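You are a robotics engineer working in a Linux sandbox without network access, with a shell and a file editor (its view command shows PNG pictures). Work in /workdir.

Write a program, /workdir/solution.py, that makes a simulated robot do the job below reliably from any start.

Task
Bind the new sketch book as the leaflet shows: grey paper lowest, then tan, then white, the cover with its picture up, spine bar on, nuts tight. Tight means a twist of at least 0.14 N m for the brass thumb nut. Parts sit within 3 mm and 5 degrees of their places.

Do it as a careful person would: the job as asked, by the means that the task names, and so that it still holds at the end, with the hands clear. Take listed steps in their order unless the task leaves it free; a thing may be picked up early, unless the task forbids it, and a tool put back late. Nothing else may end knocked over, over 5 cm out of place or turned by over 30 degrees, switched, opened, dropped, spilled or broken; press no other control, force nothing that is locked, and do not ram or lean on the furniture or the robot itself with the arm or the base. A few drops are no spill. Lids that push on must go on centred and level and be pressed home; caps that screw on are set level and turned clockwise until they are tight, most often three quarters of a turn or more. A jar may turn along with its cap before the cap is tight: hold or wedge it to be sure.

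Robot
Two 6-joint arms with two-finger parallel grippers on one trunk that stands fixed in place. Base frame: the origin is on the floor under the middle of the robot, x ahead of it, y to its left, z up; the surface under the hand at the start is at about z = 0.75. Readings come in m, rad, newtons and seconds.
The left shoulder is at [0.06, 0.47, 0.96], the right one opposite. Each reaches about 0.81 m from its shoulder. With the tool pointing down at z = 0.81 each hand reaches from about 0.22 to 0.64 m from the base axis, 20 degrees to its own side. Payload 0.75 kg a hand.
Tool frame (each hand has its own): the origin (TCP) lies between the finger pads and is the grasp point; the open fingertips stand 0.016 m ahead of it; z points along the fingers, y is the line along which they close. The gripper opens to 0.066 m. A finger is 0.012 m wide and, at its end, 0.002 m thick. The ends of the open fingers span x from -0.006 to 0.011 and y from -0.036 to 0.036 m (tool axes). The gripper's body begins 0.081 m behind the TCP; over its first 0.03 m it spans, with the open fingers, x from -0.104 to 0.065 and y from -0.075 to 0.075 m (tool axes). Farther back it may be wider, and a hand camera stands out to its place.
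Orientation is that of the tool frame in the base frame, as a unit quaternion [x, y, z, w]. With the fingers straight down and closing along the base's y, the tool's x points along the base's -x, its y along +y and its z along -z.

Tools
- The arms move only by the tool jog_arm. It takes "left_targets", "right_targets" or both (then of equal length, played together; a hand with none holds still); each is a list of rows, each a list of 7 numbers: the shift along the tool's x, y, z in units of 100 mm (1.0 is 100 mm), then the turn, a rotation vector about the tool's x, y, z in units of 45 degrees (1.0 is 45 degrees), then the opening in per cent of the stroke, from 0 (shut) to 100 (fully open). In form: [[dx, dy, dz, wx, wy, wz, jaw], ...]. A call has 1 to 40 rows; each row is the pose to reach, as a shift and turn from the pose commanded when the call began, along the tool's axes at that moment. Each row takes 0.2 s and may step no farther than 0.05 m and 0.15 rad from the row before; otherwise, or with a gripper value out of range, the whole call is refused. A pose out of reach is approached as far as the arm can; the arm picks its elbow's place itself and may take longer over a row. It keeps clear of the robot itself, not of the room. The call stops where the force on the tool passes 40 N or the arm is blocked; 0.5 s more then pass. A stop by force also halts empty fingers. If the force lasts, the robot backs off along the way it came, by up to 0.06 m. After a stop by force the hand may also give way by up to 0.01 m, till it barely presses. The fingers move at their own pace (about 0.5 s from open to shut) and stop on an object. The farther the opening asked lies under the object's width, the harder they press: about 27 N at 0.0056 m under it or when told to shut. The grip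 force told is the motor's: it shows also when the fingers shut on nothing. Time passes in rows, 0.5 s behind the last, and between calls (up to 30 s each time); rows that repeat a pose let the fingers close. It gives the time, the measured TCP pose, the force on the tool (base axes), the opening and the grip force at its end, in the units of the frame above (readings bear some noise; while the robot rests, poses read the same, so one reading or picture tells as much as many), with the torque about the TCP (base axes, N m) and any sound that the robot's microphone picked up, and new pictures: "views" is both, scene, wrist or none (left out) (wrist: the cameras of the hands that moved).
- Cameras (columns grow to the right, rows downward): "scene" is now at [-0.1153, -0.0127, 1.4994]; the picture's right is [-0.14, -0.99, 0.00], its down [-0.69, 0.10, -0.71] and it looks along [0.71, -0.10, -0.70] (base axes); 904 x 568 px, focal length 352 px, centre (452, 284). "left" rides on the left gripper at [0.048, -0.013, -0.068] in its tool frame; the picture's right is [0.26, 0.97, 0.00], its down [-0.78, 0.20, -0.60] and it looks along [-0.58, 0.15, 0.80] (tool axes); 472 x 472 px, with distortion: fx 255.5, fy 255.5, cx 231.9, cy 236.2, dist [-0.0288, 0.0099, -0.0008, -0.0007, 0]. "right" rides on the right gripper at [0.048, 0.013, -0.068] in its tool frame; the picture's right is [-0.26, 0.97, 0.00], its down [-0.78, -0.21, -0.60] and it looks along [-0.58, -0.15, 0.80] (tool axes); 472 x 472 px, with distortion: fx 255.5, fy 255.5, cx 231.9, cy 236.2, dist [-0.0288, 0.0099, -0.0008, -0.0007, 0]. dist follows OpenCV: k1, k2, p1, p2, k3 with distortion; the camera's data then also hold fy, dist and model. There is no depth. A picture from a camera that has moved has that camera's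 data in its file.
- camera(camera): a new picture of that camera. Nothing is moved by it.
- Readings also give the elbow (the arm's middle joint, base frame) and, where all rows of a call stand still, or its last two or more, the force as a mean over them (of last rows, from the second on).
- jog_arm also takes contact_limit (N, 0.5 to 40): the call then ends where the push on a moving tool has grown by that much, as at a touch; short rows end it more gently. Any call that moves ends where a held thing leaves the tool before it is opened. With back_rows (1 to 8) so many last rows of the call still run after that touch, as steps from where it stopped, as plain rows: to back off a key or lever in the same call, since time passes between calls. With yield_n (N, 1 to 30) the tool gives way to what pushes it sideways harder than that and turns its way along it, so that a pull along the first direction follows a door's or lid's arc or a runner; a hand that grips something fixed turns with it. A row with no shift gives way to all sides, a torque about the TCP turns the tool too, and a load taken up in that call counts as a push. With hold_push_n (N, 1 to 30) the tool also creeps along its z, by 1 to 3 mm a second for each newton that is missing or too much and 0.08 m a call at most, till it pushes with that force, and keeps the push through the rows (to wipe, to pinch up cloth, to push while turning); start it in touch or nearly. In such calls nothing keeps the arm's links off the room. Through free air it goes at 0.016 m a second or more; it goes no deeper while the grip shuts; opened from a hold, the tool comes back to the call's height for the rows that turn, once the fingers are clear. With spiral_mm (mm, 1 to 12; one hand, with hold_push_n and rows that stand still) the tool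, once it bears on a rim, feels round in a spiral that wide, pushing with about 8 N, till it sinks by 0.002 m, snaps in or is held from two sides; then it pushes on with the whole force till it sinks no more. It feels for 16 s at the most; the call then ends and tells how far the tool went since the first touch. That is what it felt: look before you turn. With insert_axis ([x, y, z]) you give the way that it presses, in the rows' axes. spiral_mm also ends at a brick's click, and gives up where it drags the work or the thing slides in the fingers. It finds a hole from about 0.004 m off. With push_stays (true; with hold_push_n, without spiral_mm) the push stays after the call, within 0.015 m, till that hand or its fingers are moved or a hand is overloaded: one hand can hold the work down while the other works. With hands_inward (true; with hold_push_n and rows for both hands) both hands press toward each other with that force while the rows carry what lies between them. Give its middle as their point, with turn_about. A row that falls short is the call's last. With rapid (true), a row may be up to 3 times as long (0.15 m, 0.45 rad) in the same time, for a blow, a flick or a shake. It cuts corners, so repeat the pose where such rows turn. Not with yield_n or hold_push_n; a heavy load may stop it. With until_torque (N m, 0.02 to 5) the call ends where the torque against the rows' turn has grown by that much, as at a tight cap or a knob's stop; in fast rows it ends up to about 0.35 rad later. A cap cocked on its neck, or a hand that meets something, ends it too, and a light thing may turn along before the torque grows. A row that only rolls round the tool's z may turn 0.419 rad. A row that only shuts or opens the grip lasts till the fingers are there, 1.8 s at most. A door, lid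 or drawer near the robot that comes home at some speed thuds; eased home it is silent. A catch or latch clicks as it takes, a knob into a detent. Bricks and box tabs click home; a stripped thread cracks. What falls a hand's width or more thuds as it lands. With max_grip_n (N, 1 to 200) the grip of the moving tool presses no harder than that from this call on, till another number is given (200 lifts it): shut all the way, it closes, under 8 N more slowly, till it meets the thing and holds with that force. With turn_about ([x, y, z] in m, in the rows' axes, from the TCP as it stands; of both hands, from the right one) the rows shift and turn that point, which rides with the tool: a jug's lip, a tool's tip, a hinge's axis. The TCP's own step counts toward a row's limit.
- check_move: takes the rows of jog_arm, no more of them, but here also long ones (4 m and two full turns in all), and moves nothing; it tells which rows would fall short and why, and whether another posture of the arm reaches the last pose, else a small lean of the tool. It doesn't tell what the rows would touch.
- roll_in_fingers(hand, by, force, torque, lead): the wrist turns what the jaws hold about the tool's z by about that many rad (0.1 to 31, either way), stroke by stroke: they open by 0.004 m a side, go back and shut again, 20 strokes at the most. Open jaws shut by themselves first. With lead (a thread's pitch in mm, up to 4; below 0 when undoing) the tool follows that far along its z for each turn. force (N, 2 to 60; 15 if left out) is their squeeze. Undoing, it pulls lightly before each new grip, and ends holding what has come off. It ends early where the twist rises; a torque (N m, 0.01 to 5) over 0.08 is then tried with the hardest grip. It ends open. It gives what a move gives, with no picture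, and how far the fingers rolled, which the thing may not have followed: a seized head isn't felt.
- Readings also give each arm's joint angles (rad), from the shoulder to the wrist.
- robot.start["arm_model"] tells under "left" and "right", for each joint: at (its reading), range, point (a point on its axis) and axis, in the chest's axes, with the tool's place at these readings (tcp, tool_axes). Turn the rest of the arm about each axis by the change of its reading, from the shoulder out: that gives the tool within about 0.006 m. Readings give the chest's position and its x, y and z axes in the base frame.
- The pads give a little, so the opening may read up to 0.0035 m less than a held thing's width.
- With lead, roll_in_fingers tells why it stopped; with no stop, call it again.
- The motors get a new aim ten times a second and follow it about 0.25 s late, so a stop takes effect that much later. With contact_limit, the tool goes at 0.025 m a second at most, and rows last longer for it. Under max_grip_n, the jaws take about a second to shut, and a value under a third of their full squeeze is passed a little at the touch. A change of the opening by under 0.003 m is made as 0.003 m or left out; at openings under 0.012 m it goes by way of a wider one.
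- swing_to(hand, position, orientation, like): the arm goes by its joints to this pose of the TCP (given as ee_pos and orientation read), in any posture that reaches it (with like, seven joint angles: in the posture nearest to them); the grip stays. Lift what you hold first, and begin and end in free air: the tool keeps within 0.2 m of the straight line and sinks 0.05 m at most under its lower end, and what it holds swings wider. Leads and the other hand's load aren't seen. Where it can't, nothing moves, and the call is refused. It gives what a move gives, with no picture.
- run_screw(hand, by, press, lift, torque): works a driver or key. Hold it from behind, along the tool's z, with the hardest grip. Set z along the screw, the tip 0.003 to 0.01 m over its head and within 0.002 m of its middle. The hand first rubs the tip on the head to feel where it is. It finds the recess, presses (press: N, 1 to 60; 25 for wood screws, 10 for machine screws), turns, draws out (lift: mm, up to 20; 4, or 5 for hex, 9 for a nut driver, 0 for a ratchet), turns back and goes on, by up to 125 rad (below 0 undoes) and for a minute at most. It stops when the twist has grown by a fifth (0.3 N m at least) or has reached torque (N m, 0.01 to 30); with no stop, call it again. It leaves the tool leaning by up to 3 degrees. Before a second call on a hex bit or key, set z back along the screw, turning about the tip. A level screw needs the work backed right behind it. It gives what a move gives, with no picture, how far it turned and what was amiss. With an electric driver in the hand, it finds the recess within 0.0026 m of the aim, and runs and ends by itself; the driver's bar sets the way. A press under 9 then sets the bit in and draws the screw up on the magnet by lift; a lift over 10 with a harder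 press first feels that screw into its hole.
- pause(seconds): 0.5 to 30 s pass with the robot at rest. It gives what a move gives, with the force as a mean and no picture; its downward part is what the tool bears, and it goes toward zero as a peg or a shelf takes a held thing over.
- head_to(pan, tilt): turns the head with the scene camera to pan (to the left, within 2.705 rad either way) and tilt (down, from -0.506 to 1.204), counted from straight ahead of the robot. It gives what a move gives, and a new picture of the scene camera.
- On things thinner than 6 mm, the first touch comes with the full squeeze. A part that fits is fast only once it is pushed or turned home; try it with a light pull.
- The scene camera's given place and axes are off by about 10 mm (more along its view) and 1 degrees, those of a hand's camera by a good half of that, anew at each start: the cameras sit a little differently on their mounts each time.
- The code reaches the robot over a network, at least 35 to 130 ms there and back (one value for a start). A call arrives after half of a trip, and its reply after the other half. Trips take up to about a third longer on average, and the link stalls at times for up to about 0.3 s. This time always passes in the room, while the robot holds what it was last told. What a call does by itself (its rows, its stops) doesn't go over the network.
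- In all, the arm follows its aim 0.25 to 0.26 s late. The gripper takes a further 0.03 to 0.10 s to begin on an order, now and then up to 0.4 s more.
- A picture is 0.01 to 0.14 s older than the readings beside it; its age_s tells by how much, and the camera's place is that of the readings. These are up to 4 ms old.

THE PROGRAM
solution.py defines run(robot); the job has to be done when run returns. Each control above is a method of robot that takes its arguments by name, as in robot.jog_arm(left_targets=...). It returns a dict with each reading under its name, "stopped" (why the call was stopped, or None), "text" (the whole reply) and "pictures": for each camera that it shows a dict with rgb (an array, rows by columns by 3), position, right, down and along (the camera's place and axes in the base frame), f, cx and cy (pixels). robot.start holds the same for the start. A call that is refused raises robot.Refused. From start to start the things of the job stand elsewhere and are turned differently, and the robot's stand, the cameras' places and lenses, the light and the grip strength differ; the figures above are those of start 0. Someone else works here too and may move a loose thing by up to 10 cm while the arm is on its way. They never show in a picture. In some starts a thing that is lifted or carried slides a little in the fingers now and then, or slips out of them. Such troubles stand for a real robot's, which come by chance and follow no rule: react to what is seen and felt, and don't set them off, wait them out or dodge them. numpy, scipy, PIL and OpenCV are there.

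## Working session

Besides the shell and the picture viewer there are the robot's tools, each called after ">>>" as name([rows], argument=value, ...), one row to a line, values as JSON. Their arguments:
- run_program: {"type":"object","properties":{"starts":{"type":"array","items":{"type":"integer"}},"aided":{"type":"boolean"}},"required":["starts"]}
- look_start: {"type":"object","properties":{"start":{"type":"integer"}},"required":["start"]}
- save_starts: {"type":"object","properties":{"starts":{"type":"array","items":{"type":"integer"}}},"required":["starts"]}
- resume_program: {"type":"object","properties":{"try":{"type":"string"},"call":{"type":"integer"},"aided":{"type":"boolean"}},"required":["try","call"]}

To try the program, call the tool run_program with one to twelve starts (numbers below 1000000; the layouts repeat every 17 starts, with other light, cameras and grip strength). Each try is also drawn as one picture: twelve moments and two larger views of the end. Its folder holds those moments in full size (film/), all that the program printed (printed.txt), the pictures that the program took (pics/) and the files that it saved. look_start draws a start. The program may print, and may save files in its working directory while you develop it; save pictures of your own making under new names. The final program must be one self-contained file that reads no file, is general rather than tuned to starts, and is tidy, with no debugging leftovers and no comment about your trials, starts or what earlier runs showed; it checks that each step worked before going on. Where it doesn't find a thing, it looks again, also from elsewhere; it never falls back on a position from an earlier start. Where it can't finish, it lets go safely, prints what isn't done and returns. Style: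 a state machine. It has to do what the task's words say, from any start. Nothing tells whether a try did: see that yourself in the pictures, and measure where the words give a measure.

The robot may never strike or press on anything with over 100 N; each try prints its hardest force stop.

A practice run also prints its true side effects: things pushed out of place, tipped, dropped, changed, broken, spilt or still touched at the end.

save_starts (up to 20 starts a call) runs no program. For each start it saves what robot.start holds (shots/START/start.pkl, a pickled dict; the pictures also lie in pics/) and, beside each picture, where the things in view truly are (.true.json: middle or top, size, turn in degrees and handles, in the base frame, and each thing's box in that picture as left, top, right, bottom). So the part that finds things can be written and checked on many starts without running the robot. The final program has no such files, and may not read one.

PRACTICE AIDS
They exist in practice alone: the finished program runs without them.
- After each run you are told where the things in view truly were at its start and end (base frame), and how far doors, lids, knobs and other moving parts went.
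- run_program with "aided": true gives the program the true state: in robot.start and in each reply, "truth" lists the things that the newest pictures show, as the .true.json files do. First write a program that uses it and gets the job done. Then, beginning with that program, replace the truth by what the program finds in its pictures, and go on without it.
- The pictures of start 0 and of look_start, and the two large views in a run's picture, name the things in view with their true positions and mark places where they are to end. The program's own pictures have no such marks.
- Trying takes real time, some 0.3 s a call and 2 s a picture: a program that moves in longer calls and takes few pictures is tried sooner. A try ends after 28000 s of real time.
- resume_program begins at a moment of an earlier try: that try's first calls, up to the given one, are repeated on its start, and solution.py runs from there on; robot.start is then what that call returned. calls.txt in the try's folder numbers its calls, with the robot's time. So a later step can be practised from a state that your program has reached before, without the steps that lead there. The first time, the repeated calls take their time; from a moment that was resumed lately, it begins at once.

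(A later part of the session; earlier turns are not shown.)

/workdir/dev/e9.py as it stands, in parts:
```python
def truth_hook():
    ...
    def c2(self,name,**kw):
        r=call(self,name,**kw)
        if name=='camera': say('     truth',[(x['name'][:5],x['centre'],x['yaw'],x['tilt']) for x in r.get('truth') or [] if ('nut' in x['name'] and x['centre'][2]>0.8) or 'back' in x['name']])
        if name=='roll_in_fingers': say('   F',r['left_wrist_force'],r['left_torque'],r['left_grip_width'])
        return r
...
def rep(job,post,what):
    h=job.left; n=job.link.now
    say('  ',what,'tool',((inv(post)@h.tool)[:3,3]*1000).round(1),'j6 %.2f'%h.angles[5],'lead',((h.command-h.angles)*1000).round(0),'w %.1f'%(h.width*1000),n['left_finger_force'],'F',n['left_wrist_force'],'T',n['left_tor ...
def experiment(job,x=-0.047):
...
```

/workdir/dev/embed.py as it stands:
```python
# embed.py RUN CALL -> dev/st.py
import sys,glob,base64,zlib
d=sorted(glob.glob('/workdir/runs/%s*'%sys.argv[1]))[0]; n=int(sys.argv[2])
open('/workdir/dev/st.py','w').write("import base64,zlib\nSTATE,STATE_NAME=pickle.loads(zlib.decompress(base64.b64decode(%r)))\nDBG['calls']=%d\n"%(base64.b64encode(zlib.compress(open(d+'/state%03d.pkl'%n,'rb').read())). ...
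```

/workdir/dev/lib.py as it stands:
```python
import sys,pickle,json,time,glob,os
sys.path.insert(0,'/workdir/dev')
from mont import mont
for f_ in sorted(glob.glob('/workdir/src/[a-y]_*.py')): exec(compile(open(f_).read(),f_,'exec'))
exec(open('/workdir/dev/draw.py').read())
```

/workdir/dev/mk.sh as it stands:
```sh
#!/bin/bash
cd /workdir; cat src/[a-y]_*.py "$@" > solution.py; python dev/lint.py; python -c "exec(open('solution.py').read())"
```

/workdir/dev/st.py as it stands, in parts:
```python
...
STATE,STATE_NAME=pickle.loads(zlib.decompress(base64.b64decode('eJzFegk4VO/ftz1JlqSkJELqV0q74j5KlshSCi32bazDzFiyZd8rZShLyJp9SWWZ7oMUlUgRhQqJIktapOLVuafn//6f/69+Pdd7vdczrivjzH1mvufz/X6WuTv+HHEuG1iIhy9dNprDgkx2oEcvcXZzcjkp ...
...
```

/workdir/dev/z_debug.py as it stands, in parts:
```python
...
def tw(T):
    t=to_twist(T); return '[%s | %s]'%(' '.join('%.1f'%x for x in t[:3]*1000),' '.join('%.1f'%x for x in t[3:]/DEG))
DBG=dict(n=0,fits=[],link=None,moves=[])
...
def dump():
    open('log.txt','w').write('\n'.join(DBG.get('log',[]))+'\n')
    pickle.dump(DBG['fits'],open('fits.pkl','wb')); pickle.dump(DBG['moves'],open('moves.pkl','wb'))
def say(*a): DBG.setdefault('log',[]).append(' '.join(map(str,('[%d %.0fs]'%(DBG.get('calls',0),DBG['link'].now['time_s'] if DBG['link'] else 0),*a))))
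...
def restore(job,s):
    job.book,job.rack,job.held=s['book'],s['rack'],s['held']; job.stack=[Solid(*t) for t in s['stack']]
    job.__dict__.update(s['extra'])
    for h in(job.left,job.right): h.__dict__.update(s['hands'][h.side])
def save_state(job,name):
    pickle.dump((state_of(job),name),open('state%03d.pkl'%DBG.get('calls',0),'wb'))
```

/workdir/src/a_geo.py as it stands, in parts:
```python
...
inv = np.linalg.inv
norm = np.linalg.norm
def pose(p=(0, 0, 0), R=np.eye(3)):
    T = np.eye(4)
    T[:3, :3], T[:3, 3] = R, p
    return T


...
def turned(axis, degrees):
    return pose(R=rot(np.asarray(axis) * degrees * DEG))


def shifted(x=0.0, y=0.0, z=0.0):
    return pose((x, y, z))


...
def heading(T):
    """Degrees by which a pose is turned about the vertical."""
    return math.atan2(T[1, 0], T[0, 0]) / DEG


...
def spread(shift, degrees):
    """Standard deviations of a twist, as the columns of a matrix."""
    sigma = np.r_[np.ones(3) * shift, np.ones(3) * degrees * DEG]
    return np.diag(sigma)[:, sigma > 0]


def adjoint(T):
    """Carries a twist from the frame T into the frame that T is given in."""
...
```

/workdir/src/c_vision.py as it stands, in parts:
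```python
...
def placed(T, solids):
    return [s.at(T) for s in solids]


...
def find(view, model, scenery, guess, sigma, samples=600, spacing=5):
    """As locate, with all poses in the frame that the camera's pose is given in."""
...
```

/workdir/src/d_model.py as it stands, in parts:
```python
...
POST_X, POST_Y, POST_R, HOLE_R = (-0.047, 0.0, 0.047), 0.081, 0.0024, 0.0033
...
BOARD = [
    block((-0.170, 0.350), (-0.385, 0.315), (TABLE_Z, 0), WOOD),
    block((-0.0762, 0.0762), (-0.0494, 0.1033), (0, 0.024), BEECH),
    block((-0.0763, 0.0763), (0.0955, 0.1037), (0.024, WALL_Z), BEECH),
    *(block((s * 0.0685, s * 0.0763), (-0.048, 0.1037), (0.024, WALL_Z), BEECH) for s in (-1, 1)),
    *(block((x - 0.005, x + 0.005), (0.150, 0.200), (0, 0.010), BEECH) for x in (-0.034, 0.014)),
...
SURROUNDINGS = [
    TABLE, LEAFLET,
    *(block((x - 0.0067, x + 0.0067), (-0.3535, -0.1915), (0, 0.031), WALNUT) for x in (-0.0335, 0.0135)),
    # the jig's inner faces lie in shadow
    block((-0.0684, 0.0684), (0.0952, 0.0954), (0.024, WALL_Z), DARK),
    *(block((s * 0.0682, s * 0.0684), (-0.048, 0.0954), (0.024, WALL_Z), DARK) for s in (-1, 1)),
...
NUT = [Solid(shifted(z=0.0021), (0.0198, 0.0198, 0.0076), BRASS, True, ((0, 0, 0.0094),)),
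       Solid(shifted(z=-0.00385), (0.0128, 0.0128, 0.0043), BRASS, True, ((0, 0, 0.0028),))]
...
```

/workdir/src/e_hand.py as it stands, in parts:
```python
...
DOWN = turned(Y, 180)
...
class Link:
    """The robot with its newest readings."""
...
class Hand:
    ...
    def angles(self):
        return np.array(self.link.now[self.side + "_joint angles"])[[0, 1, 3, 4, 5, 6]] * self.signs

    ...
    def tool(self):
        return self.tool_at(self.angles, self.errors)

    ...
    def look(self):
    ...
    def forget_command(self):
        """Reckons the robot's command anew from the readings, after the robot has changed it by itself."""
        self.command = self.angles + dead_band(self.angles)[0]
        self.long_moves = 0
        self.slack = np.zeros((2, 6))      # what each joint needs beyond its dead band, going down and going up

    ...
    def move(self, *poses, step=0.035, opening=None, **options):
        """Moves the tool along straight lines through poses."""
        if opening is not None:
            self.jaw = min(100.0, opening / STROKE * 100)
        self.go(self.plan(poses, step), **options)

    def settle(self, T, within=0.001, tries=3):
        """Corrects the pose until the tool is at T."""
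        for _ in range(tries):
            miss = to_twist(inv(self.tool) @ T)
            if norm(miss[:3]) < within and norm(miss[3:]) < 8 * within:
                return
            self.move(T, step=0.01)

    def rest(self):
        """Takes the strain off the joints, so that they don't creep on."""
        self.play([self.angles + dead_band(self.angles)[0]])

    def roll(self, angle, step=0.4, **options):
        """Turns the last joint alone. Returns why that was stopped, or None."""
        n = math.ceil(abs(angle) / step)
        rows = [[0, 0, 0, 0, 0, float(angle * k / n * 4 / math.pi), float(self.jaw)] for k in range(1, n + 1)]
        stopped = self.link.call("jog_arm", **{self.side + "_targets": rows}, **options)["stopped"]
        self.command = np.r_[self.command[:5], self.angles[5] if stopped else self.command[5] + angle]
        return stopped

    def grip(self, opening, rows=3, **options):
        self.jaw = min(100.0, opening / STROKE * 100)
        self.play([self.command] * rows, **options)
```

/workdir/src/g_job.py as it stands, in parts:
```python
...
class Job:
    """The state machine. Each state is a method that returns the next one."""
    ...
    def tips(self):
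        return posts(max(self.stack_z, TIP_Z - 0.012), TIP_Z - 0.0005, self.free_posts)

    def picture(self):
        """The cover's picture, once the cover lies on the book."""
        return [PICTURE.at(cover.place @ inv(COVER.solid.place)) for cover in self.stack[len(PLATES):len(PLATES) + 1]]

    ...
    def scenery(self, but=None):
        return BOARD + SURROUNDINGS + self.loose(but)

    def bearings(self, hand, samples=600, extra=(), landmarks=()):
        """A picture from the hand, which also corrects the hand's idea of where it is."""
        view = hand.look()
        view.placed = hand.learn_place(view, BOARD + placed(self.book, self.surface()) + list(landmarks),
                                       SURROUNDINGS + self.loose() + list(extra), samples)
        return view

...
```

```bash
cd /workdir; grep -v '^    fit' runs/020_start2/log.txt | cut -c1-260; ls runs/020_start2 runs/020_start2/film; cat runs/020_start2/printed.txt | head
```

```text
[184 227s]    start tool [ 0.5 -0.8 10.1] j6 -0.01 lead [-1.  7. -4. -0. -3. -4.] w 19.0 33.2 F [-8.1, 7.3, 7.1] T [-0.11, -0.18, -0.05]
[185 229s]    TEXT left joints allow a turn about the tool's z of: [0.524, -5.411]
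[185 229s]    rolled tool [ 0.8 -1.8 10.2] j6 2.48 lead [  1.  -0.  10.  -3. -12.   9.] w 19.0 33.0 F [-12.8, 13.0, 9.7] T [-0.11, -0.14, 0.01]
[188 235s]    back tool [ 1.1 -2.4 11.1] j6 -2.49 lead [  0. -30.  -3.   0.   2. -13.] w 27.9 0.1 F [-3.7, 3.5, -1.1] T [-0.06, -0.08, -0.01]
[189 235s]      truth [('back ', [0.525, 0.004, 0.804], -90.0, 0), ('brass', [0.479, 0.085, 0.826], -29.0, 0)]
[189 235s]   nut on post [-0.  -0.5 -1.6] share 0.56 tool [-0.3 -1.7 -10.8 | 0.2 -0.1 -99.3] j6 -2.49
[193 239s]    settled tool [1.  0.9 5.8] j6 -2.48 lead [  0. -30.  -6.   0.   7.   0.] w 27.9 0.0 F [-3.7, 3.5, -0.8] T [-0.06, -0.1, 0.0]
[194 240s]    shut tool [-0.3  0.6  5.8] j6 -2.48 lead [  2. -30.  -6.   0.   3.   0.] w 19.7 12.8 F [-6.8, 6.1, -0.6] T [-0.2, -0.11, 0.0]
[195 246s]    TEXT left joints allow a turn about the tool's z of: [0.524, -5.585]
[195 246s]    rolled tool [-2.3 -0.7  6.7] j6 2.51 lead [  5. -30.  -3.   3.  -4.   7.] w 19.0 9.2 F [2.1, -4.4, 0.4] T [0.14, 0.24, 0.05]
[197 251s]    back tool [ 1.3 -0.3  7.9] j6 -2.48 lead [  2. -30.   1.  -2.   3. -15.] w 27.9 0.1 F [5.7, -5.5, 1.3] T [0.17, 0.12, -0.04]
[198 251s]      truth [('back ', [0.526, 0.005, 0.804], -90.0, 0), ('brass', [0.479, 0.086, 0.825], 61.0, 0)]
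[198 251s]   nut on post [ 0.3 -0.4 -1.7] share 0.60 tool [-1.2 -0.2 -8.0 | 0.4 -0.3 -98.8] j6 -2.48
[202 255s]    settled tool [ 2.2 -0.6  7.7] j6 -2.48 lead [  0. -29.  -9.  -2.   5.   0.] w 27.9 0.0 F [-3.5, 4.0, -2.0] T [-0.05, -0.11, -0.03]
[203 256s]    shut tool [ 0.5 -1.9  7.6] j6 -2.48 lead [  2. -29.  -9.   3.   3.  -2.] w 19.7 13.1 F [-6.3, 3.4, 0.2] T [-0.04, -0.12, -0.01]
[204 262s]    TEXT left joints allow a turn about the tool's z of: [0.524, -5.585]
[204 262s]    rolled tool [ 1.  -2.9 11.2] j6 2.51 lead [  3. -30.   5.   2.  -9.  11.] w 19.0 11.1 F [1.6, -1.7, 1.4] T [0.15, 0.21, 0.1]
[206 266s]    back tool [ 1.8 -2.3 10.6] j6 -2.48 lead [  2. -30.   3.   0.  -6. -15.] w 28.2 0.0 F [-6.9, 6.1, -1.2] T [-0.05, -0.15, -0.05]
[207 266s]      truth [('back ', [0.526, 0.003, 0.804], -90.0, 0), ('brass', [0.479, 0.084, 0.825], 152.0, 0)]
[207 266s]   nut on post [ 0.  -1.  -3.7] share 0.66 tool [-1.7 -2.0 -10.4 | 1.0 -0.3 -98.9] j6 -2.48
[211 270s]    settled tool [0.7 0.4 3.4] j6 -2.48 lead [  0. -32.   0.   0.  -3.   0.] w 28.2 0.0 F [3.9, -3.9, 1.7] T [0.11, 0.11, 0.0]
[212 271s]    shut tool [-0.6 -0.5  3.4] j6 -2.48 lead [  2. -31.  -2.   2.  -3.   0.] w 19.7 12.4 F [1.9, -2.5, -0.1] T [0.06, -0.04, 0.0]
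[213 276s]    TEXT left joints allow a turn about the tool's z of: [0.524, -5.585]
[213 276s]    rolled tool [-1.  -0.3  3.4] j6 2.51 lead [  3. -31.  -2.   0.  -5.   8.] w 19.0 10.1 F [1.2, -1.3, 0.1] T [0.0, -0.03, 0.04]
[215 281s]    back tool [ 0.  -1.1  2.8] j6 -2.49 lead [  2. -31.  -4.   2.   4. -10.] w 27.9 0.1 F [-0.2, -0.5, -1.6] T [0.01, -0.08, -0.02]
[216 281s]      truth [('back ', [0.533, -0.029, 0.804], -90.0, 0), ('brass', [0.486, 0.052, 0.824], -173.0, 0)]
[216 281s]   nut on post [-0.2 -0.2 -6.6] share 0.06 tool [-0.0 -1.1 -2.8 | 1.0 -0.1 -99.3] j6 -2.49
[220 285s]    settled tool [-0.2  0.7  3.2] j6 -2.48 lead [  0. -29.  -9.   0.   4.   0.] w 27.9 0.1 F [6.9, -5.9, -0.7] T [0.14, 0.1, 0.01]
[221 286s]    shut tool [-0.3  0.8  2.7] j6 -2.48 lead [  0. -29. -11.   0.   6.   0.] w 17.0 0.1 F [3.7, -3.0, 0.1] T [0.13, 0.06, 0.02]
[222 290s]    TEXT left joints allow a turn about the tool's z of: [0.524, -5.585]
[222 290s]    rolled tool [0.  0.5 4.4] j6 2.51 lead [  0. -27.  -9.   0.   4.   8.] w 17.0 0.1 F [-1.9, 2.4, -1.8] T [-0.12, -0.07, 0.04]
[224 294s]    back tool [ 1.7 -0.5  8.5] j6 -2.49 lead [  0. -27.   5.  -2.  -5. -14.] w 27.9 0.1 F [-4.9, 5.6, -1.1] T [-0.03, -0.02, 0.02]
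[225 294s]      truth [('back ', [0.533, -0.029, 0.804], -90.0, 0), ('brass', [0.486, 0.052, 0.824], -173.0, 0)]
[225 294s]   nut on post [  0.6  -0.1 -19.3] share 0.22 tool [-1.7 -0.5 -8.5 | 1.4 -0.2 -99.5] j6 -2.49
[229 298s]    settled tool [0.  1.  4.8] j6 -2.49 lead [  0. -29.  -3.   0.  -2.   0.] w 27.9 0.0 F [2.0, -2.3, -0.4] T [0.08, 0.06, -0.01]
[230 299s]    shut tool [0.  1.  4.8] j6 -2.49 lead [  0. -29.  -3.   0.  -2.   0.] w 17.0 0.0 F [3.7, -2.2, -0.6] T [0.06, 0.01, 0.01]
[231 303s]    TEXT left joints allow a turn about the tool's z of: [0.524, -5.585]
[231 303s]    rolled tool [1.2 0.5 4.9] j6 2.50 lead [  0. -29.  -3.  -2.   4.   8.] w 17.0 0.0 F [1.4, -1.3, -0.3] T [-0.03, 0.0, 0.03]
[233 308s]    back tool [0.6 0.5 4.9] j6 -2.49 lead [  0. -29.  -3.   0.   2. -12.] w 27.9 0.1 F [0.2, 0.5, -0.4] T [-0.07, -0.08, -0.04]
[234 308s]      truth [('back ', [0.533, -0.029, 0.804], -90.0, 0), ('brass', [0.486, 0.052, 0.824], -173.0, 0)]
[234 308s]   nut on post [ 0.2  0.1 -5.9] share 0.08 tool [-0.6 0.5 -4.9 | 1.7 -0.2 -99.3] j6 -2.49
[235 309s]    shut tool [0.7 0.4 3.4] j6 -2.49 lead [  0. -29.  -8.   0.   9.  -5.] w 17.0 0.0 F [7.6, -5.5, 0.2] T [0.15, 0.14, -0.01]
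[236 313s]    TEXT left joints allow a turn about the tool's z of: [0.524, -5.411]
[236 313s]    rolled tool [0.7 0.9 5.4] j6 2.49 lead [  0. -29.  -1.  -2.  -2.  12.] w 17.0 0.0 F [-2.7, 2.6, -0.8] T [0.04, 0.02, -0.01]
[238 318s]    back tool [0.5 0.6 6. ] j6 -2.48 lead [  0. -27.  -3.   0.   0. -14.] w 27.9 0.1 F [0.3, 0.3, -0.9] T [0.01, -0.02, -0.04]
[239 318s]      truth [('back ', [0.533, -0.029, 0.804], -90.0, 0), ('brass', [0.486, 0.052, 0.824], -173.0, 0)]
[239 318s]   nut on post [  0.8  -0.1 -19. ] share 0.22 tool [-0.5 0.6 -6.0 | 1.7 -0.2 -98.8] j6 -2.48
[240 320s]    shut tool [0.3 0.7 4.8] j6 -2.48 lead [  0. -27.  -7.   0.   4.  -6.] w 17.0 0.1 F [6.2, -6.2, 0.4] T [0.14, 0.11, 0.01]
[241 324s]    TEXT left joints allow a turn about the tool's z of: [0.524, -5.585]
[241 324s]    rolled tool [1.7 0.  6.9] j6 2.50 lead [  0. -27.   0.  -2.   2.   6.] w 17.0 0.0 F [2.1, -1.6, 0.0] T [0.05, 0.09, -0.02]
[243 329s]    back tool [0.6 0.5 6.6] j6 -2.48 lead [  0. -27.  -1.   0.  -2. -17.] w 27.9 0.1 F [-1.1, 0.4, 0.3] T [0.14, 0.1, -0.02]
[244 329s]      truth [('back ', [0.533, -0.029, 0.804], -90.0, 0), ('brass', [0.486, 0.052, 0.824], -173.0, 0)]
[244 329s]   nut on post [  0.8  -0.1 -19. ] share 0.22 tool [-0.6 0.5 -6.6 | 1.7 -0.2 -98.9] j6 -2.48
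[248 332s]    settled tool [1.1 0.6 6.9] j6 -2.48 lead [  0. -29.  -4.   0.   0.   0.] w 27.9 0.1 F [-2.1, 1.7, 0.2] T [0.07, 0.03, 0.0]
[249 334s]    shut tool [1.1 0.6 6.9] j6 -2.48 lead [  0. -29.  -4.   0.   0.   0.] w 17.0 0.1 F [-2.1, 1.6, -0.8] T [0.07, -0.02, 0.03]
[250 338s]    TEXT left joints allow a turn about the tool's z of: [0.524, -5.585]
[250 338s]    rolled tool [1.5 0.2 7.5] j6 2.51 lead [  0. -29.  -2.   0.   0.  10.] w 17.0 0.0 F [-4.5, 3.9, -2.0] T [-0.07, -0.08, -0.01]
[252 343s]    back tool [0.8 0.3 6.9] j6 -2.48 lead [  0. -29.  -4.   2.   0. -13.] w 27.9 0.1 F [-0.8, 0.8, -0.2] T [0.03, -0.04, 0.02]
[253 343s]      truth [('back ', [0.533, -0.029, 0.804], -90.0, 0), ('brass', [0.486, 0.052, 0.824], -173.0, 0)]
[253 343s]   nut on post [ 0.2  0.1 -5. ] share 0.06 tool [-0.8 0.3 -6.9 | 1.8 -0.2 -99.2] j6 -2.48
[257 346s]    settled tool [-0.9  2.4  4.1] j6 -2.48 lead [  0. -27.  -9.   0.   3.   0.] w 27.9 0.0 F [0.3, -0.3, -1.0] T [0.14, 0.04, 0.0]
[258 347s]    shut tool [-1.2  2.1  4.1] j6 -2.48 lead [  0. -27.  -9.   2.   3.   0.] w 17.0 0.1 F [3.0, -3.0, 0.6] T [0.16, 0.11, -0.02]
[259 351s]    TEXT left joints allow a turn about the tool's z of: [0.524, -5.585]
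[259 351s]    rolled tool [0.6 1.1 7.4] j6 2.52 lead [  0. -27.   2.   0.  -2.   5.] w 17.0 0.1 F [-0.7, 0.4, 0.1] T [0.02, -0.07, 0.05]
[261 356s]    back tool [0.7 1.4 7.6] j6 -2.49 lead [  0. -27.   3.  -2.  -4. -13.] w 27.9 0.1 F [-6.3, 5.6, -0.8] T [-0.16, -0.1, 0.01]
[262 356s]      truth [('back ', [0.533, -0.029, 0.804], -90.0, 0), ('brass', [0.486, 0.052, 0.824], -173.0, 0)]
[262 356s]   nut on post [  0.3  -0.3 -18.9] share 0.14 tool [-0.7 1.4 -7.6 | 1.8 -0.5 -99.3] j6 -2.49
[266 359s]    settled tool [ 2.3 -2.1  9.2] j6 -2.48 lead [  0. -29.  -2.   0.   2.   0.] w 27.9 0.1 F [-0.8, 0.9, -0.6] T [0.05, 0.01, 0.0]
[267 361s]    shut tool [ 2.6 -1.8  9.2] j6 -2.48 lead [  0. -29.  -2.  -2.   2.   0.] w 17.0 0.0 F [-6.8, 5.5, -1.2] T [-0.17, -0.11, 0.0]
[268 365s]    TEXT left joints allow a turn about the tool's z of: [0.524, -5.585]
[268 365s]    rolled tool [ 2.2 -2.   8.7] j6 2.51 lead [  1. -29.  -4.  -3.   4.   8.] w 17.0 0.1 F [6.6, -5.8, 0.0] T [0.19, 0.14, -0.03]
[270 369s]    back tool [ 1.6 -1.9  9.8] j6 -2.48 lead [  0. -27.  -4.   2.   0. -19.] w 27.9 0.0 F [-2.6, 1.9, -0.6] T [-0.05, 0.02, 0.02]
[271 369s]      truth [('back ', [0.533, -0.029, 0.804], -90.0, 0), ('brass', [0.486, 0.052, 0.824], -173.0, 0)]
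[271 369s]   nut on post [  0.2  -0.4 -18.7] share 0.14 tool [-1.6 -1.9 -9.8 | 2.5 -0.2 -98.8] j6 -2.48
[275 373s]    settled tool [ 0.1 -1.3  6.4] j6 -2.48 lead [  0. -29.  -5.  -2.   1.   0.] w 27.9 0.0 F [-0.6, 0.0, -0.8] T [0.04, -0.02, -0.04]
[276 374s]    shut tool [ 0.1 -1.3  6.4] j6 -2.48 lead [  0. -29.  -5.  -2.   1.   0.] w 17.0 0.1 F [-0.1, 1.8, -0.7] T [0.08, 0.06, -0.04]
[277 378s]    TEXT left joints allow a turn about the tool's z of: [0.524, -5.585]
[277 378s]    rolled tool [ 0.1 -1.9  6.4] j6 2.52 lead [  0. -29.  -5.   0.   3.   6.] w 17.0 0.0 F [-5.8, 4.6, -0.5] T [-0.04, -0.06, 0.01]
[279 384s]    back tool [-0.2 -1.1  5.2] j6 -2.48 lead [  0. -29.  -9.  -2.   5. -17.] w 27.9 0.1 F [4.5, -4.4, -1.3] T [0.05, -0.02, -0.03]
[280 384s]      truth [('back ', [0.533, -0.029, 0.804], -90.0, 0), ('brass', [0.486, 0.052, 0.824], -173.0, 0)]
[280 384s]   nut on post [  0.2  -0.3 -19. ] share 0.23 tool [0.2 -1.1 -5.2 | 2.9 -0.0 -99.0] j6 -2.48
[281 385s]    shut tool [-0.2 -1.6  6.4] j6 -2.50 lead [  0. -27.  -9.   0.   5.  -3.] w 17.0 0.0 F [2.9, -2.8, -1.0] T [0.11, 0.07, -0.03]
[282 389s]    TEXT left joints allow a turn about the tool's z of: [0.524, -5.411]
[282 389s]    rolled tool [ 0.3 -2.1  7.6] j6 2.49 lead [  0. -27.  -5.   0.   3.   9.] w 17.0 0.1 F [2.7, -2.1, -0.7] T [0.01, 0.03, 0.03]
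[284 390s]      truth [('back ', [0.533, -0.029, 0.804], -90.0, 0), ('brass', [0.486, 0.052, 0.824], -173.0, 0)]
[284 390s]   nut on post [  0.5  -0.7 -10.2] share 0.10 tool [-0.0 -1.0 -10.7 | 3.4 2.6 -173.4] j6 2.50
[284 390s]    open tool [ 0.  -1.  10.7] j6 2.50 lead [  0. -27.  -3.  -3.   3.   0.] w 27.9 0.0 F [-0.3, 0.1, 0.0] T [-0.07, -0.04, 0.03]
runs/020_start2:
calls.txt
film
film.png
fits.pkl
log.txt
moves.pkl
pics
printed.txt
solution.py
state282.pkl
v001.pkl
v002.pkl
v003.pkl
v004.pkl
v005.pkl
v006.pkl
v007.pkl
v008.pkl
v009.pkl
v010.pkl
v011.pkl
v012.pkl
v013.pkl

runs/020_start2/film:
00_214s.png
01_226s.png
02_239s.png
03_252s.png
04_266s.png
05_281s.png
06_313s.png
07_330s.png
08_351s.png
09_371s.png
10_390s.png
11_390s.png
```

View /workdir/runs/020_start2/film.png

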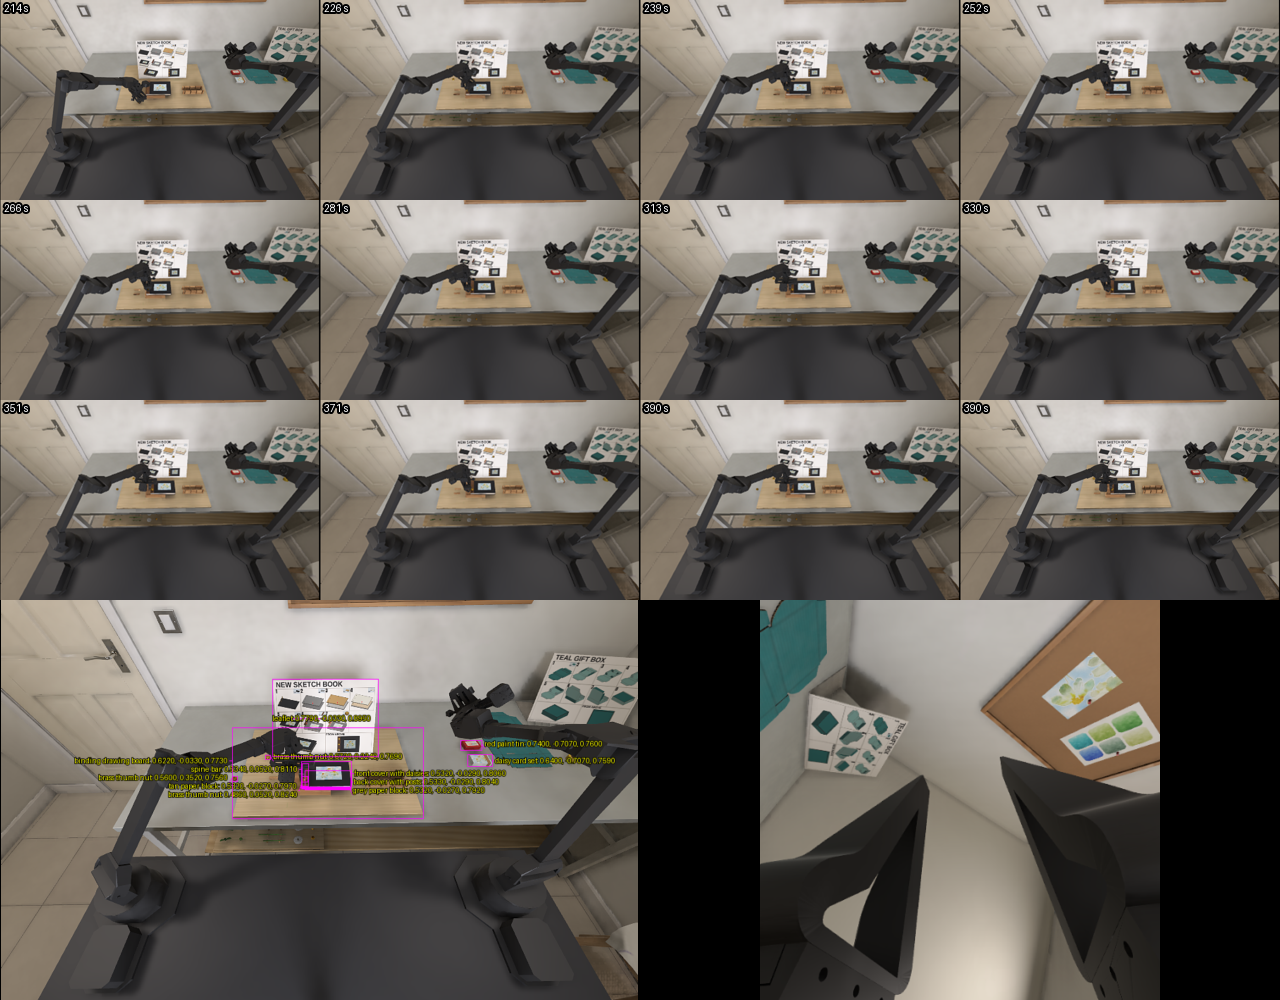

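```bash
cd /workdir; python dev/show.py 020 3 1.2 v2-4; sed -n '205,220p' runs/020_start2/calls.txt | cut -c1-200
```

```text
205 263.1 s jog_arm
206 266.3 s jog_arm
207 266.4 s camera
208 267.6 s jog_arm
209 268.4 s jog_arm
210 269.2 s jog_arm
211 270.0 s jog_arm
212 271.2 s jog_arm
213 276.4 s jog_arm
214 277.6 s jog_arm
215 280.9 s jog_arm
216 281.0 s camera
217 282.4 s jog_arm
218 283.2 s jog_arm
219 284.0 s jog_arm
220 284.8 s jog_arm
```

View /workdir/v/a.png

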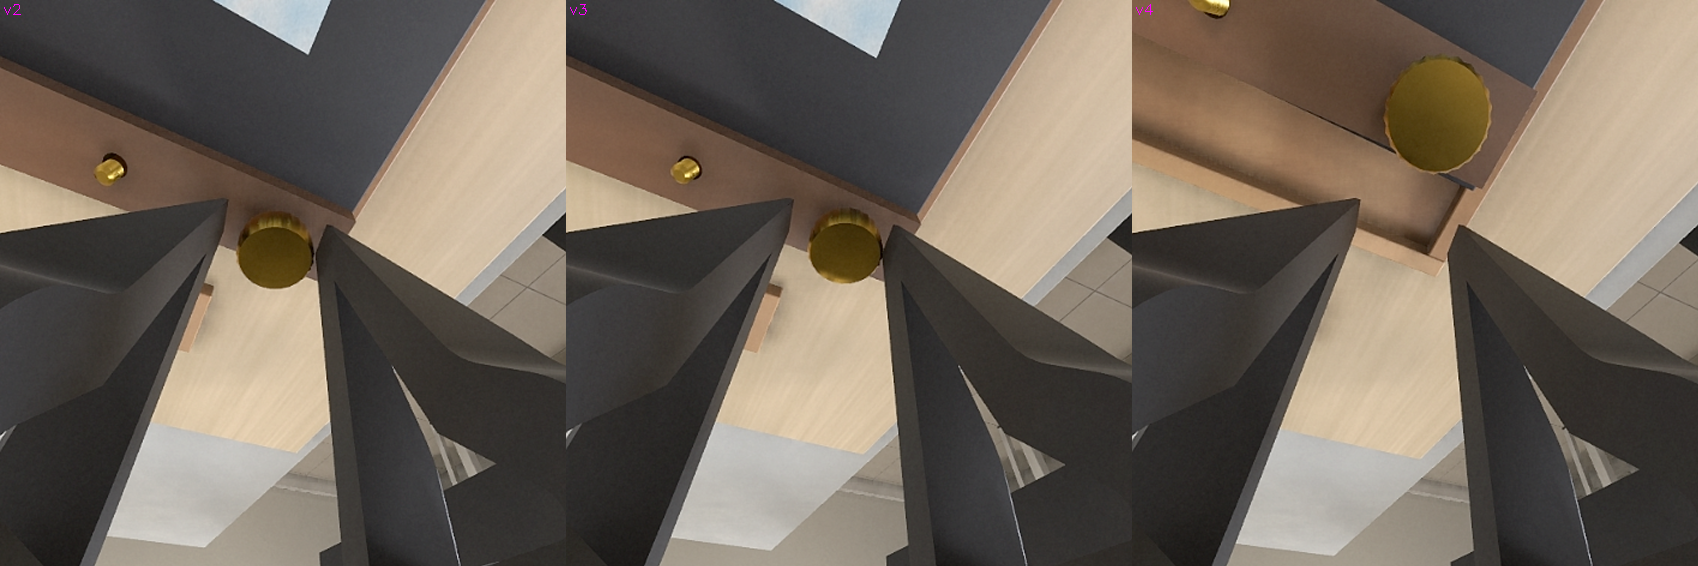

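```bash
cd /workdir; cat > dev/e10.py <<'EOF'
def truth_hook():
    call=Link.call
    def c2(self,name,**kw):
        r=call(self,name,**kw)
        if name=='camera': say('     truth',[(x['name'][:5],x['centre'],x['yaw'],x['tilt']) for x in r.get('truth') or [] if ('nut' in x['name'] and x['centre'][2]>0.8) or 'back' in x['name']])
        return r
    Link.call=c2
def rep(job,post,what):
    h=job.left; n=job.link.now
    say('  ',what,'tip',((inv(post)@h.tool@shifted(z=0.016))[:3,3]*1000).round(1),'j6 %.2f'%h.angles[5],'lead',((h.command-h.angles)*1000).round(0),'w %.1f'%(h.width*1000),n['left_finger_force'],'F',n['left_wrist_force'],'T',n['left_torque'])
def measure(job,x,z):
    h=job.left; nut=job.book@shifted(x,POST_Y,z)
    v=job.bearings(h,400,placed(nut,NUT))
    f=find(v,job.stack[-1:]+job.picture()+job.tips(),BOARD+SURROUNDINGS+placed(job.book,job.stack[:-1])+placed(nut,NUT),job.book,adjoint(shifted(0,POST_Y))@spread([0.001,0.002,0],[0,0,0.5]))
    nut=f.place@shifted(x,POST_Y,z)
    g=find(v,NUT,job.scenery(),nut,spread([0.0003,0.0003,0.003],0),400,3)
    say('  book',tw(f.place),'%.2f'%f.share,'nut',((inv(f.place)@g.place)[:3,3]*1000).round(1),'%.2f'%g.share)
    return g.place[2,3]
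def experiment(job,x=-0.047):
    h=job.left; post=job.book@shifted(x,POST_Y,0); job.free_posts.remove(x)
    z=0.0643
    for i in range(12):
        h.grip(0.030,2); rep(job,post,'open')
        if h.tool[2,3]-0.016<0.059: h.move(shifted(z=0.078-h.tool[2,3])@h.tool)
        h.rest()
        h.roll(-2.7-h.angles[5]); rep(job,post,'back'); z=measure(job,x,z)
        T=pose(post[:3,3]+[0,0,max(z-0.0005,0.0595)+0.016],(turned(Z,heading(h.tool@inv(DOWN)))@DOWN)[:3,:3])
        h.settle(T,0.001); h.rest(); rep(job,post,'settled')
        h.grip(0,2,max_grip_n=8); rep(job,post,'shut')
        s=h.roll(5.4,0.3,until_torque=0.08); rep(job,post,'rolled')
        if s: break
    save_state(job,'snug')
    h.grip(0.030,2); measure(job,x,z); rep(job,post,'open')
def run(robot):
    job=Job(robot); DBG['link']=job.link; restore(job,STATE); truth_hook()
    try: experiment(job)
    except Trouble as t: print('TROUBLE',t); say('TROUBLE',t)
    finally: dump()
EOF
python dev/embed.py 019 184; dev/mk.sh dev/z_debug.py dev/st.py dev/e10.py
```

```text
(no output)
```

>>> resume_program(try="019_start2", call=184, aided=true)

```text
start 2: the program ran to its end; ended at 358 s after 81 calls; force stops 0; side effects: none; picture: runs/021_start2/film.png
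truly, at the start (base frame, m): back cover with posts middle [0.525, 0.005, 0.804], turned -90.0 degrees; grey paper block middle [0.515, -0.245, 0.86], turned 165.0 degrees; tan paper block middle [0.515, -0.335, 0.86], turned 140.0 degrees; white paper block middle [0.515, -0.2, 0.86], turned 149.0 degrees; front cover with daisies middle [0.515, -0.288, 0.863], turned 90.0 degrees; spine bar middle [0.515, 0.18, 0.776], turned -90.0 degrees; brass thumb nut middle [0.56, 0.352, 0.756], turned 87.0 degrees; brass thumb nut middle [0.664, 0.227, 0.769], turned 48.0 degrees; brass thumb nut middle [0.408, 0.152, 0.769], turned 110.0 degrees; binding drawing board middle [0.615, -0.03, 0.773], turned -90.0 degrees; daisy card set middle [0.64, -0.707, 0.759], turned -93.0 degrees
truly, at the end (base frame, m): back cover with posts middle [0.525, 0.006, 0.804], turned -90.0 degrees; grey paper block middle [0.524, 0.007, 0.792], turned -91.0 degrees; tan paper block middle [0.524, 0.007, 0.797], turned -91.0 degrees; white paper block middle [0.524, 0.008, 0.802], turned -91.0 degrees; front cover with daisies middle [0.523, 0.005, 0.806], turned -91.0 degrees; spine bar middle [0.525, 0.086, 0.811], turned -90.0 degrees; brass thumb nut middle [0.56, 0.352, 0.756], turned 87.0 degrees; brass thumb nut middle [0.664, 0.227, 0.769], turned 48.0 degrees; brass thumb nut middle [0.479, 0.087, 0.821], turned 150.0 degrees; binding drawing board middle [0.615, -0.03, 0.773], turned -90.0 degrees; leaflet middle [0.772, -0.03, 0.895], turned -90.0 degrees; daisy card set middle [0.64, -0.707, 0.759], turned -93.0 degrees; red paint tin middle [0.74, -0.707, 0.76], turned -87.0 degrees
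```

```bash
cd /workdir; grep -v '^    fit' runs/021_start2/log.txt | cut -c1-200
```

```text
[185 229s]    open tip [ 0.2 -0.6 61.2] j6 -0.01 lead [ -1.   7.   0.  -0. -10.  -4.] w 29.9 0.2 F [-5.0, 4.3, -1.2] T [-0.13, -0.11, 0.01]
[187 231s]    back tip [ 1.2 -1.4 62.1] j6 -2.68 lead [  0. -30.  -2.   0.   2. -16.] w 29.9 0.0 F [3.7, -3.7, -0.7] T [0.03, 0.01, -0.02]
[188 231s]      truth [('back ', [0.525, 0.005, 0.804], -90.0, 0), ('brass', [0.478, 0.086, 0.826], 113.0, 0)]
[188 231s]   book [-0.0 -0.2 0.0 | 0.0 0.0 -0.3] 0.73 nut [-47.2  80.7  64.3] 0.65
[191 234s]    settled tip [-0.1 -0.2 65.3] j6 -2.69 lead [  0. -30.  -1.   0.  -4.   0.] w 29.9 0.1 F [-5.1, 4.3, -1.3] T [-0.03, -0.09, 0.01]
[192 236s]    shut tip [ 0.5 -0.8 65.3] j6 -2.69 lead [  0. -30.  -1.   0.   0.   0.] w 20.4 6.5 F [3.3, -1.1, 0.4] T [0.19, 0.14, 0.01]
[193 241s]    TEXT left joints allow a turn about the tool's z of: [0.349, -5.76]
[193 241s]    rolled tip [ 0.1 -0.5 63.5] j6 2.70 lead [  0. -30.  -7.   0.   5.  12.] w 19.4 8.9 F [1.8, -2.3, 0.3] T [-0.09, -0.06, 0.03]
[194 242s]    open tip [ 0.1 -0.5 64.7] j6 2.71 lead [  0. -30.  -3.   0.   0.   7.] w 30.3 0.1 F [-5.3, 4.8, -0.4] T [-0.14, -0.13, 0.01]
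[196 246s]    back tip [ 0.9 -0.6 64.7] j6 -2.69 lead [  0. -30.  -5.  -2.   3. -10.] w 30.3 0.1 F [5.7, -5.3, 0.5] T [0.14, 0.1, 0.01]
[197 246s]      truth [('back ', [0.524, 0.005, 0.804], -90.0, 0), ('brass', [0.477, 0.086, 0.826], -180.0, 0)]
[197 246s]   book [0.3 -0.4 0.0 | 0.0 0.0 -0.1] 0.79 nut [-47.1  80.7  63.6] 0.75
[201 250s]    settled tip [-0.5  0.8 63.4] j6 -2.69 lead [  0. -29.  -3.   0.   0.  -2.] w 30.3 0.1 F [-4.7, 3.8, -0.9] T [0.04, -0.04, 0.01]
[202 252s]    shut tip [-0.8 -0.3 64. ] j6 -2.69 lead [  2. -29.  -1.  -1.   0.  -2.] w 19.4 8.4 F [-8.1, 6.9, 0.5] T [-0.15, -0.07, 0.0]
[203 258s]    TEXT left joints allow a turn about the tool's z of: [0.349, -5.76]
[203 258s]    rolled tip [-1.1 -0.3 62.8] j6 2.71 lead [  2. -29.  -5.   0.   4.   5.] w 19.4 8.7 F [-1.8, 1.3, -0.2] T [0.0, -0.15, 0.04]
[204 259s]    open tip [-0.6  0.1 63.4] j6 2.71 lead [  2. -29.  -3.  -3.   2.   0.] w 30.3 0.0 F [-4.0, 3.3, -1.7] T [-0.17, -0.13, -0.05]
[206 263s]    back tip [ 0.6 -1.5 65.5] j6 -2.69 lead [  0. -29.   2.   2.   0. -12.] w 30.3 0.0 F [-2.3, 3.0, -1.3] T [-0.16, -0.11, 0.02]
[207 263s]      truth [('back ', [0.525, 0.005, 0.804], -90.0, 0), ('brass', [0.478, 0.087, 0.825], -128.0, 0)]
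[207 263s]   book [0.1 -0.3 0.0 | 0.0 0.0 -0.2] 0.80 nut [-47.   80.9  63. ] 0.79
[211 267s]    settled tip [ 1.  -1.6 63.2] j6 -2.69 lead [  0. -30.  -5.   0.   0.   0.] w 30.3 0.0 F [5.1, -3.6, -0.5] T [0.1, 0.14, 0.03]
[212 268s]    shut tip [ 1.  -1.6 63.2] j6 -2.69 lead [  0. -29.  -7.   0.   2.   0.] w 19.7 8.8 F [6.9, -6.0, -0.2] T [0.14, 0.07, -0.01]
[213 275s]    TEXT left joints allow a turn about the tool's z of: [0.349, -5.76]
[213 275s]    rolled tip [ 1.7 -2.3 63.8] j6 2.71 lead [  0. -29.  -5.   0.   4.   3.] w 19.7 9.3 F [8.0, -7.0, 3.1] T [0.17, 0.12, 0.01]
[214 277s]    open tip [ 0.6 -1.3 63.8] j6 2.71 lead [  0. -29.  -5.   0.  -3.   3.] w 29.6 0.2 F [-5.7, 5.5, -1.7] T [-0.11, -0.14, 0.0]
[216 282s]    back tip [ 0.7 -2.1 64.9] j6 -2.68 lead [  1. -30.  -1.   0.  -2. -17.] w 29.6 0.0 F [-4.7, 4.3, -1.3] T [-0.06, -0.18, -0.01]
[217 282s]      truth [('back ', [0.524, 0.004, 0.804], -90.0, 0), ('brass', [0.477, 0.086, 0.824], -75.0, 0)]
[217 282s]   book [0.2 -0.3 0.0 | 0.0 0.0 -0.1] 0.77 nut [-46.8  80.8  63. ] 0.72
[221 285s]    settled tip [-0.4  1.2 60.2] j6 -2.68 lead [  0. -27. -11.   0.   7.   0.] w 29.6 0.0 F [7.6, -7.7, -0.4] T [0.13, 0.1, 0.03]
[222 287s]    shut tip [-1.3  2.  58.8] j6 -2.68 lead [  0. -27. -16.   0.   8.   0.] w 20.1 8.6 F [-1.4, 1.0, -0.4] T [-0.11, -0.17, -0.02]
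[223 293s]    TEXT left joints allow a turn about the tool's z of: [0.349, -5.76]
[223 293s]    rolled tip [-0.9  0.  62.3] j6 2.71 lead [  2. -27.  -4.   0.   0.  11.] w 20.1 7.5 F [5.0, -4.1, 0.3] T [0.14, 0.17, 0.04]
[224 294s]    open tip [-0.7  1.5 62.3] j6 2.71 lead [  0. -27.  -4.   0.  -4.   7.] w 29.9 0.1 F [-6.1, 5.9, -1.3] T [-0.12, -0.15, 0.02]
[226 299s]    back tip [ 0.5  0.6 65.5] j6 -2.68 lead [  0. -29.   6.  -1.  -7. -16.] w 29.9 0.2 F [1.5, -0.6, 0.3] T [0.0, 0.07, 0.01]
[227 299s]      truth [('back ', [0.525, 0.006, 0.804], -90.0, 0), ('brass', [0.478, 0.087, 0.823], -30.0, 0)]
[227 299s]   book [0.1 -0.4 0.0 | 0.0 0.0 -0.2] 0.76 nut [-46.8  81.   62.2] 0.70
[231 302s]    settled tip [ 1.3 -0.6 62.6] j6 -2.68 lead [  0. -30.  -5.   0.   0.   0.] w 29.9 0.2 F [-0.1, -1.5, -0.2] T [0.12, 0.11, 0.03]
[232 304s]    shut tip [ 0.7 -1.2 62.6] j6 -2.68 lead [  0. -30.  -5.   4.   0.   0.] w 20.1 5.7 F [-0.2, -1.0, 0.0] T [0.11, 0.05, 0.04]
[233 309s]    TEXT left joints allow a turn about the tool's z of: [0.349, -5.76]
[233 309s]    rolled tip [ 1.1 -1.  62.3] j6 2.71 lead [  0. -29.  -8.   2.   4.   7.] w 20.1 6.2 F [5.5, -4.3, -0.2] T [0.1, 0.13, 0.04]
[234 310s]    open tip [ 0.9 -0.8 62.9] j6 2.72 lead [  0. -29.  -6.   2.   0.   2.] w 29.9 0.1 F [-5.8, 5.7, -0.6] T [-0.14, -0.14, 0.01]
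[236 314s]    back tip [ 3.4 -3.  69.4] j6 -2.69 lead [  0. -30.  17.   0. -12. -14.] w 29.9 0.0 F [-5.8, 4.5, -1.3] T [-0.09, -0.02, -0.03]
[237 314s]      truth [('back ', [0.525, 0.005, 0.804], -90.0, 0), ('brass', [0.479, 0.086, 0.823], 13.0, 0)]
[237 314s]   book [0.2 -0.3 0.0 | 0.0 0.0 -0.2] 0.68 nut [-46.5  81.1  60.4] 0.86
[241 318s]    settled tip [ 0.4  0.6 60.4] j6 -2.69 lead [  0. -30.  -8.   0.   4.   0.] w 29.9 0.1 F [4.9, -3.7, -1.4] T [-0.01, -0.03, 0.02]
[242 320s]    shut tip [ 0.3  0.4 60.4] j6 -2.69 lead [  0. -30.  -8.   1.   4.   0.] w 20.1 6.4 F [6.1, -5.5, 0.2] T [0.16, 0.1, 0.01]
[243 324s]    TEXT left joints allow a turn about the tool's z of: [0.349, -5.76]
[243 324s]    rolled tip [ 0.5 -1.3 63.9] j6 2.71 lead [  2. -30.   4.   1.  -5.   5.] w 20.1 7.2 F [2.2, -3.7, 0.9] T [0.17, 0.16, -0.01]
[244 326s]    open tip [-0.5 -0.4 63.3] j6 2.71 lead [  2. -30.   2.   1.  -9.   1.] w 30.3 0.1 F [-7.1, 5.5, -1.2] T [-0.13, -0.14, -0.03]
[246 330s]    back tip [ 0.5 -1.3 63.9] j6 -2.68 lead [  0. -30.  -3.   0.   4. -16.] w 30.3 0.1 F [7.5, -6.0, -1.1] T [0.15, 0.08, -0.05]
[247 330s]      truth [('back ', [0.525, 0.005, 0.804], -90.0, 0), ('brass', [0.478, 0.086, 0.822], 63.0, 0)]
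[247 330s]   book [-1.1 -1.9 0.0 | 0.0 0.0 -0.3] 0.63 nut [-46.3  81.   59.9] 0.64
[251 334s]    settled tip [ 0.7  1.3 57.5] j6 -2.68 lead [  0. -32.  -7.   0.   3.   0.] w 30.3 0.0 F [6.4, -6.1, 0.2] T [0.16, 0.08, -0.02]
[252 336s]    shut tip [ 0.7  0.8 57.7] j6 -2.68 lead [  0. -30. -10.   2.   7.   0.] w 20.4 7.0 F [5.7, -6.7, 0.4] T [0.14, 0.17, -0.01]
[253 342s]    TEXT left joints allow a turn about the tool's z of: [0.349, -5.76]
[253 342s]    rolled tip [ 0.3  0.4 58.6] j6 2.71 lead [  2. -30.  -7.  -1.   3.   9.] w 20.1 6.3 F [-5.0, 5.0, -3.5] T [-0.1, -0.13, 0.1]
[254 344s]    open tip [-0.6  1.  58.6] j6 2.72 lead [  2. -30.  -7.   0.  -2.   5.] w 30.3 0.0 F [-5.0, 4.8, -0.4] T [-0.1, -0.12, 0.01]
[257 349s]    back tip [ 3.3 -2.5 66.6] j6 -2.69 lead [  0. -30.  -1.   1.   4. -14.] w 30.3 0.0 F [5.9, -5.6, 0.6] T [0.12, 0.18, 0.02]
[258 349s]      truth [('back ', [0.525, 0.005, 0.804], -90.0, 0), ('brass', [0.479, 0.086, 0.822], 155.0, 0)]
[258 349s]   book [-0.1 -0.6 0.0 | 0.0 0.0 -0.3] 0.66 nut [-46.5  81.2  59.2] 0.83
[261 352s]    settled tip [ 2.2 -1.4 62.6] j6 -2.68 lead [  0. -30.   4.   0.  -3.  -7.] w 30.3 0.1 F [-2.5, 2.8, 0.1] T [0.06, -0.07, 0.02]
[262 354s]    shut tip [ 1.5 -2.2 62.6] j6 -2.68 lead [  0. -30.   4.   5.  -3.  -7.] w 19.0 8.6 F [-9.9, 6.9, 1.3] T [-0.2, -0.08, 0.0]
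[263 356s]    STOPPED jog_arm stopped in row 5 (left hand): the held thing left the tool; the commanded pose is now the measured one
[263 356s]    TEXT left joints allow a turn about the tool's z of: [4.363, -1.745] | stopped in row 5 (left hand): the held thing left the tool; the commanded pose is now the measured one
[263 356s]    rolled tip [-3.8 -9.1 64.3] j6 -1.32 lead [ 12. -30.  10.  14.  -7.   0.] w 0.0 5.0 F [-6.4, 5.8, -0.1] T [-0.1, -0.14, 0.0]
[265 358s]      truth [('back ', [0.525, 0.006, 0.804], -90.0, 0), ('brass', [0.479, 0.087, 0.821], 150.0, 0)]
[265 358s]   book [0.0 -0.2 0.0 | 0.0 0.0 -0.3] 0.82 nut [-47.   81.3  59. ] 0.58
[265 358s]    open tip [-4.2 -8.9 64.6] j6 -1.32 lead [ 12. -30.  12.  14. -12.   0.] w 29.9 0.0 F [-7.1, 6.8, 0.1] T [-0.09, -0.17, -0.01]
```

```bash
cd /workdir; python - <<'EOF'
s=open('dev/e10.py').read()
a=s.index('def experiment'); b=s.index('def run')
new='''def experiment(job,x=-0.047):
    h=job.left; post=job.book@shifted(x,POST_Y,0)
    h.grip(0.032,2); h.move(shifted(z=0.083-h.tool[2,3])@h.tool); h.forget_command()
    T=pose(post[:3,3]+[0,0,0.0575+0.016],(turned(Z,heading(h.tool@inv(DOWN)))@DOWN)[:3,:3])
    h.move(shifted(z=0.01)@T); measure(job,x,0.059)
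    for i in range(8):
        h.move(T,step=0.01); rep(job,post,'try')
        d=(h.tool-T)[:3,3]
        if norm(d[:2])<0.0012 and abs(d[2])<0.0015: break
    h.grip(0,2,max_grip_n=200); rep(job,post,'shut'); save_state(job,'shut')
    for i in range(16):
        h.roll(0.04,0.02); rep(job,post,'rolled'); h.look()
        if job.link.now['left_torque'][2]>1.0: break
    h.grip(0.030,2); measure(job,x,0.059); rep(job,post,'open')
'''
open('dev/e11.py','w').write(s[:a]+new+s[b:])
EOF
python dev/embed.py 021 263; dev/mk.sh dev/z_debug.py dev/st.py dev/e11.py
```

```text
(no output)
```

>>> resume_program(try="021_start2", call=263, aided=true)

```text
start 2: the program ran to its end; ended at 383 s after 42 calls; force stops 0; side effects: none; picture: runs/022_start2/film.png
truly, at the start (base frame, m): back cover with posts middle [0.525, 0.005, 0.804], turned -90.0 degrees; grey paper block middle [0.515, -0.245, 0.86], turned 165.0 degrees; tan paper block middle [0.515, -0.335, 0.86], turned 140.0 degrees; white paper block middle [0.515, -0.2, 0.86], turned 149.0 degrees; front cover with daisies middle [0.515, -0.288, 0.863], turned 90.0 degrees; spine bar middle [0.515, 0.18, 0.776], turned -90.0 degrees; brass thumb nut middle [0.56, 0.352, 0.756], turned 87.0 degrees; brass thumb nut middle [0.664, 0.227, 0.769], turned 48.0 degrees; brass thumb nut middle [0.408, 0.152, 0.769], turned 110.0 degrees; binding drawing board middle [0.615, -0.03, 0.773], turned -90.0 degrees; daisy card set middle [0.64, -0.707, 0.759], turned -93.0 degrees
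truly, at the end (base frame, m): back cover with posts middle [0.525, 0.005, 0.804], turned -90.0 degrees; grey paper block middle [0.524, 0.007, 0.792], turned -90.0 degrees; tan paper block middle [0.524, 0.007, 0.797], turned -91.0 degrees; white paper block middle [0.524, 0.007, 0.802], turned -91.0 degrees; front cover with daisies middle [0.524, 0.005, 0.806], turned -91.0 degrees; spine bar middle [0.525, 0.085, 0.811], turned -90.0 degrees; brass thumb nut middle [0.56, 0.352, 0.756], turned 87.0 degrees; brass thumb nut middle [0.664, 0.227, 0.769], turned 48.0 degrees; brass thumb nut middle [0.479, 0.086, 0.821], turned 115.0 degrees; binding drawing board middle [0.615, -0.03, 0.773], turned -90.0 degrees; leaflet middle [0.772, -0.03, 0.895], turned -90.0 degrees; daisy card set middle [0.64, -0.707, 0.759], turned -93.0 degrees; red paint tin middle [0.74, -0.707, 0.76], turned -87.0 degrees
```

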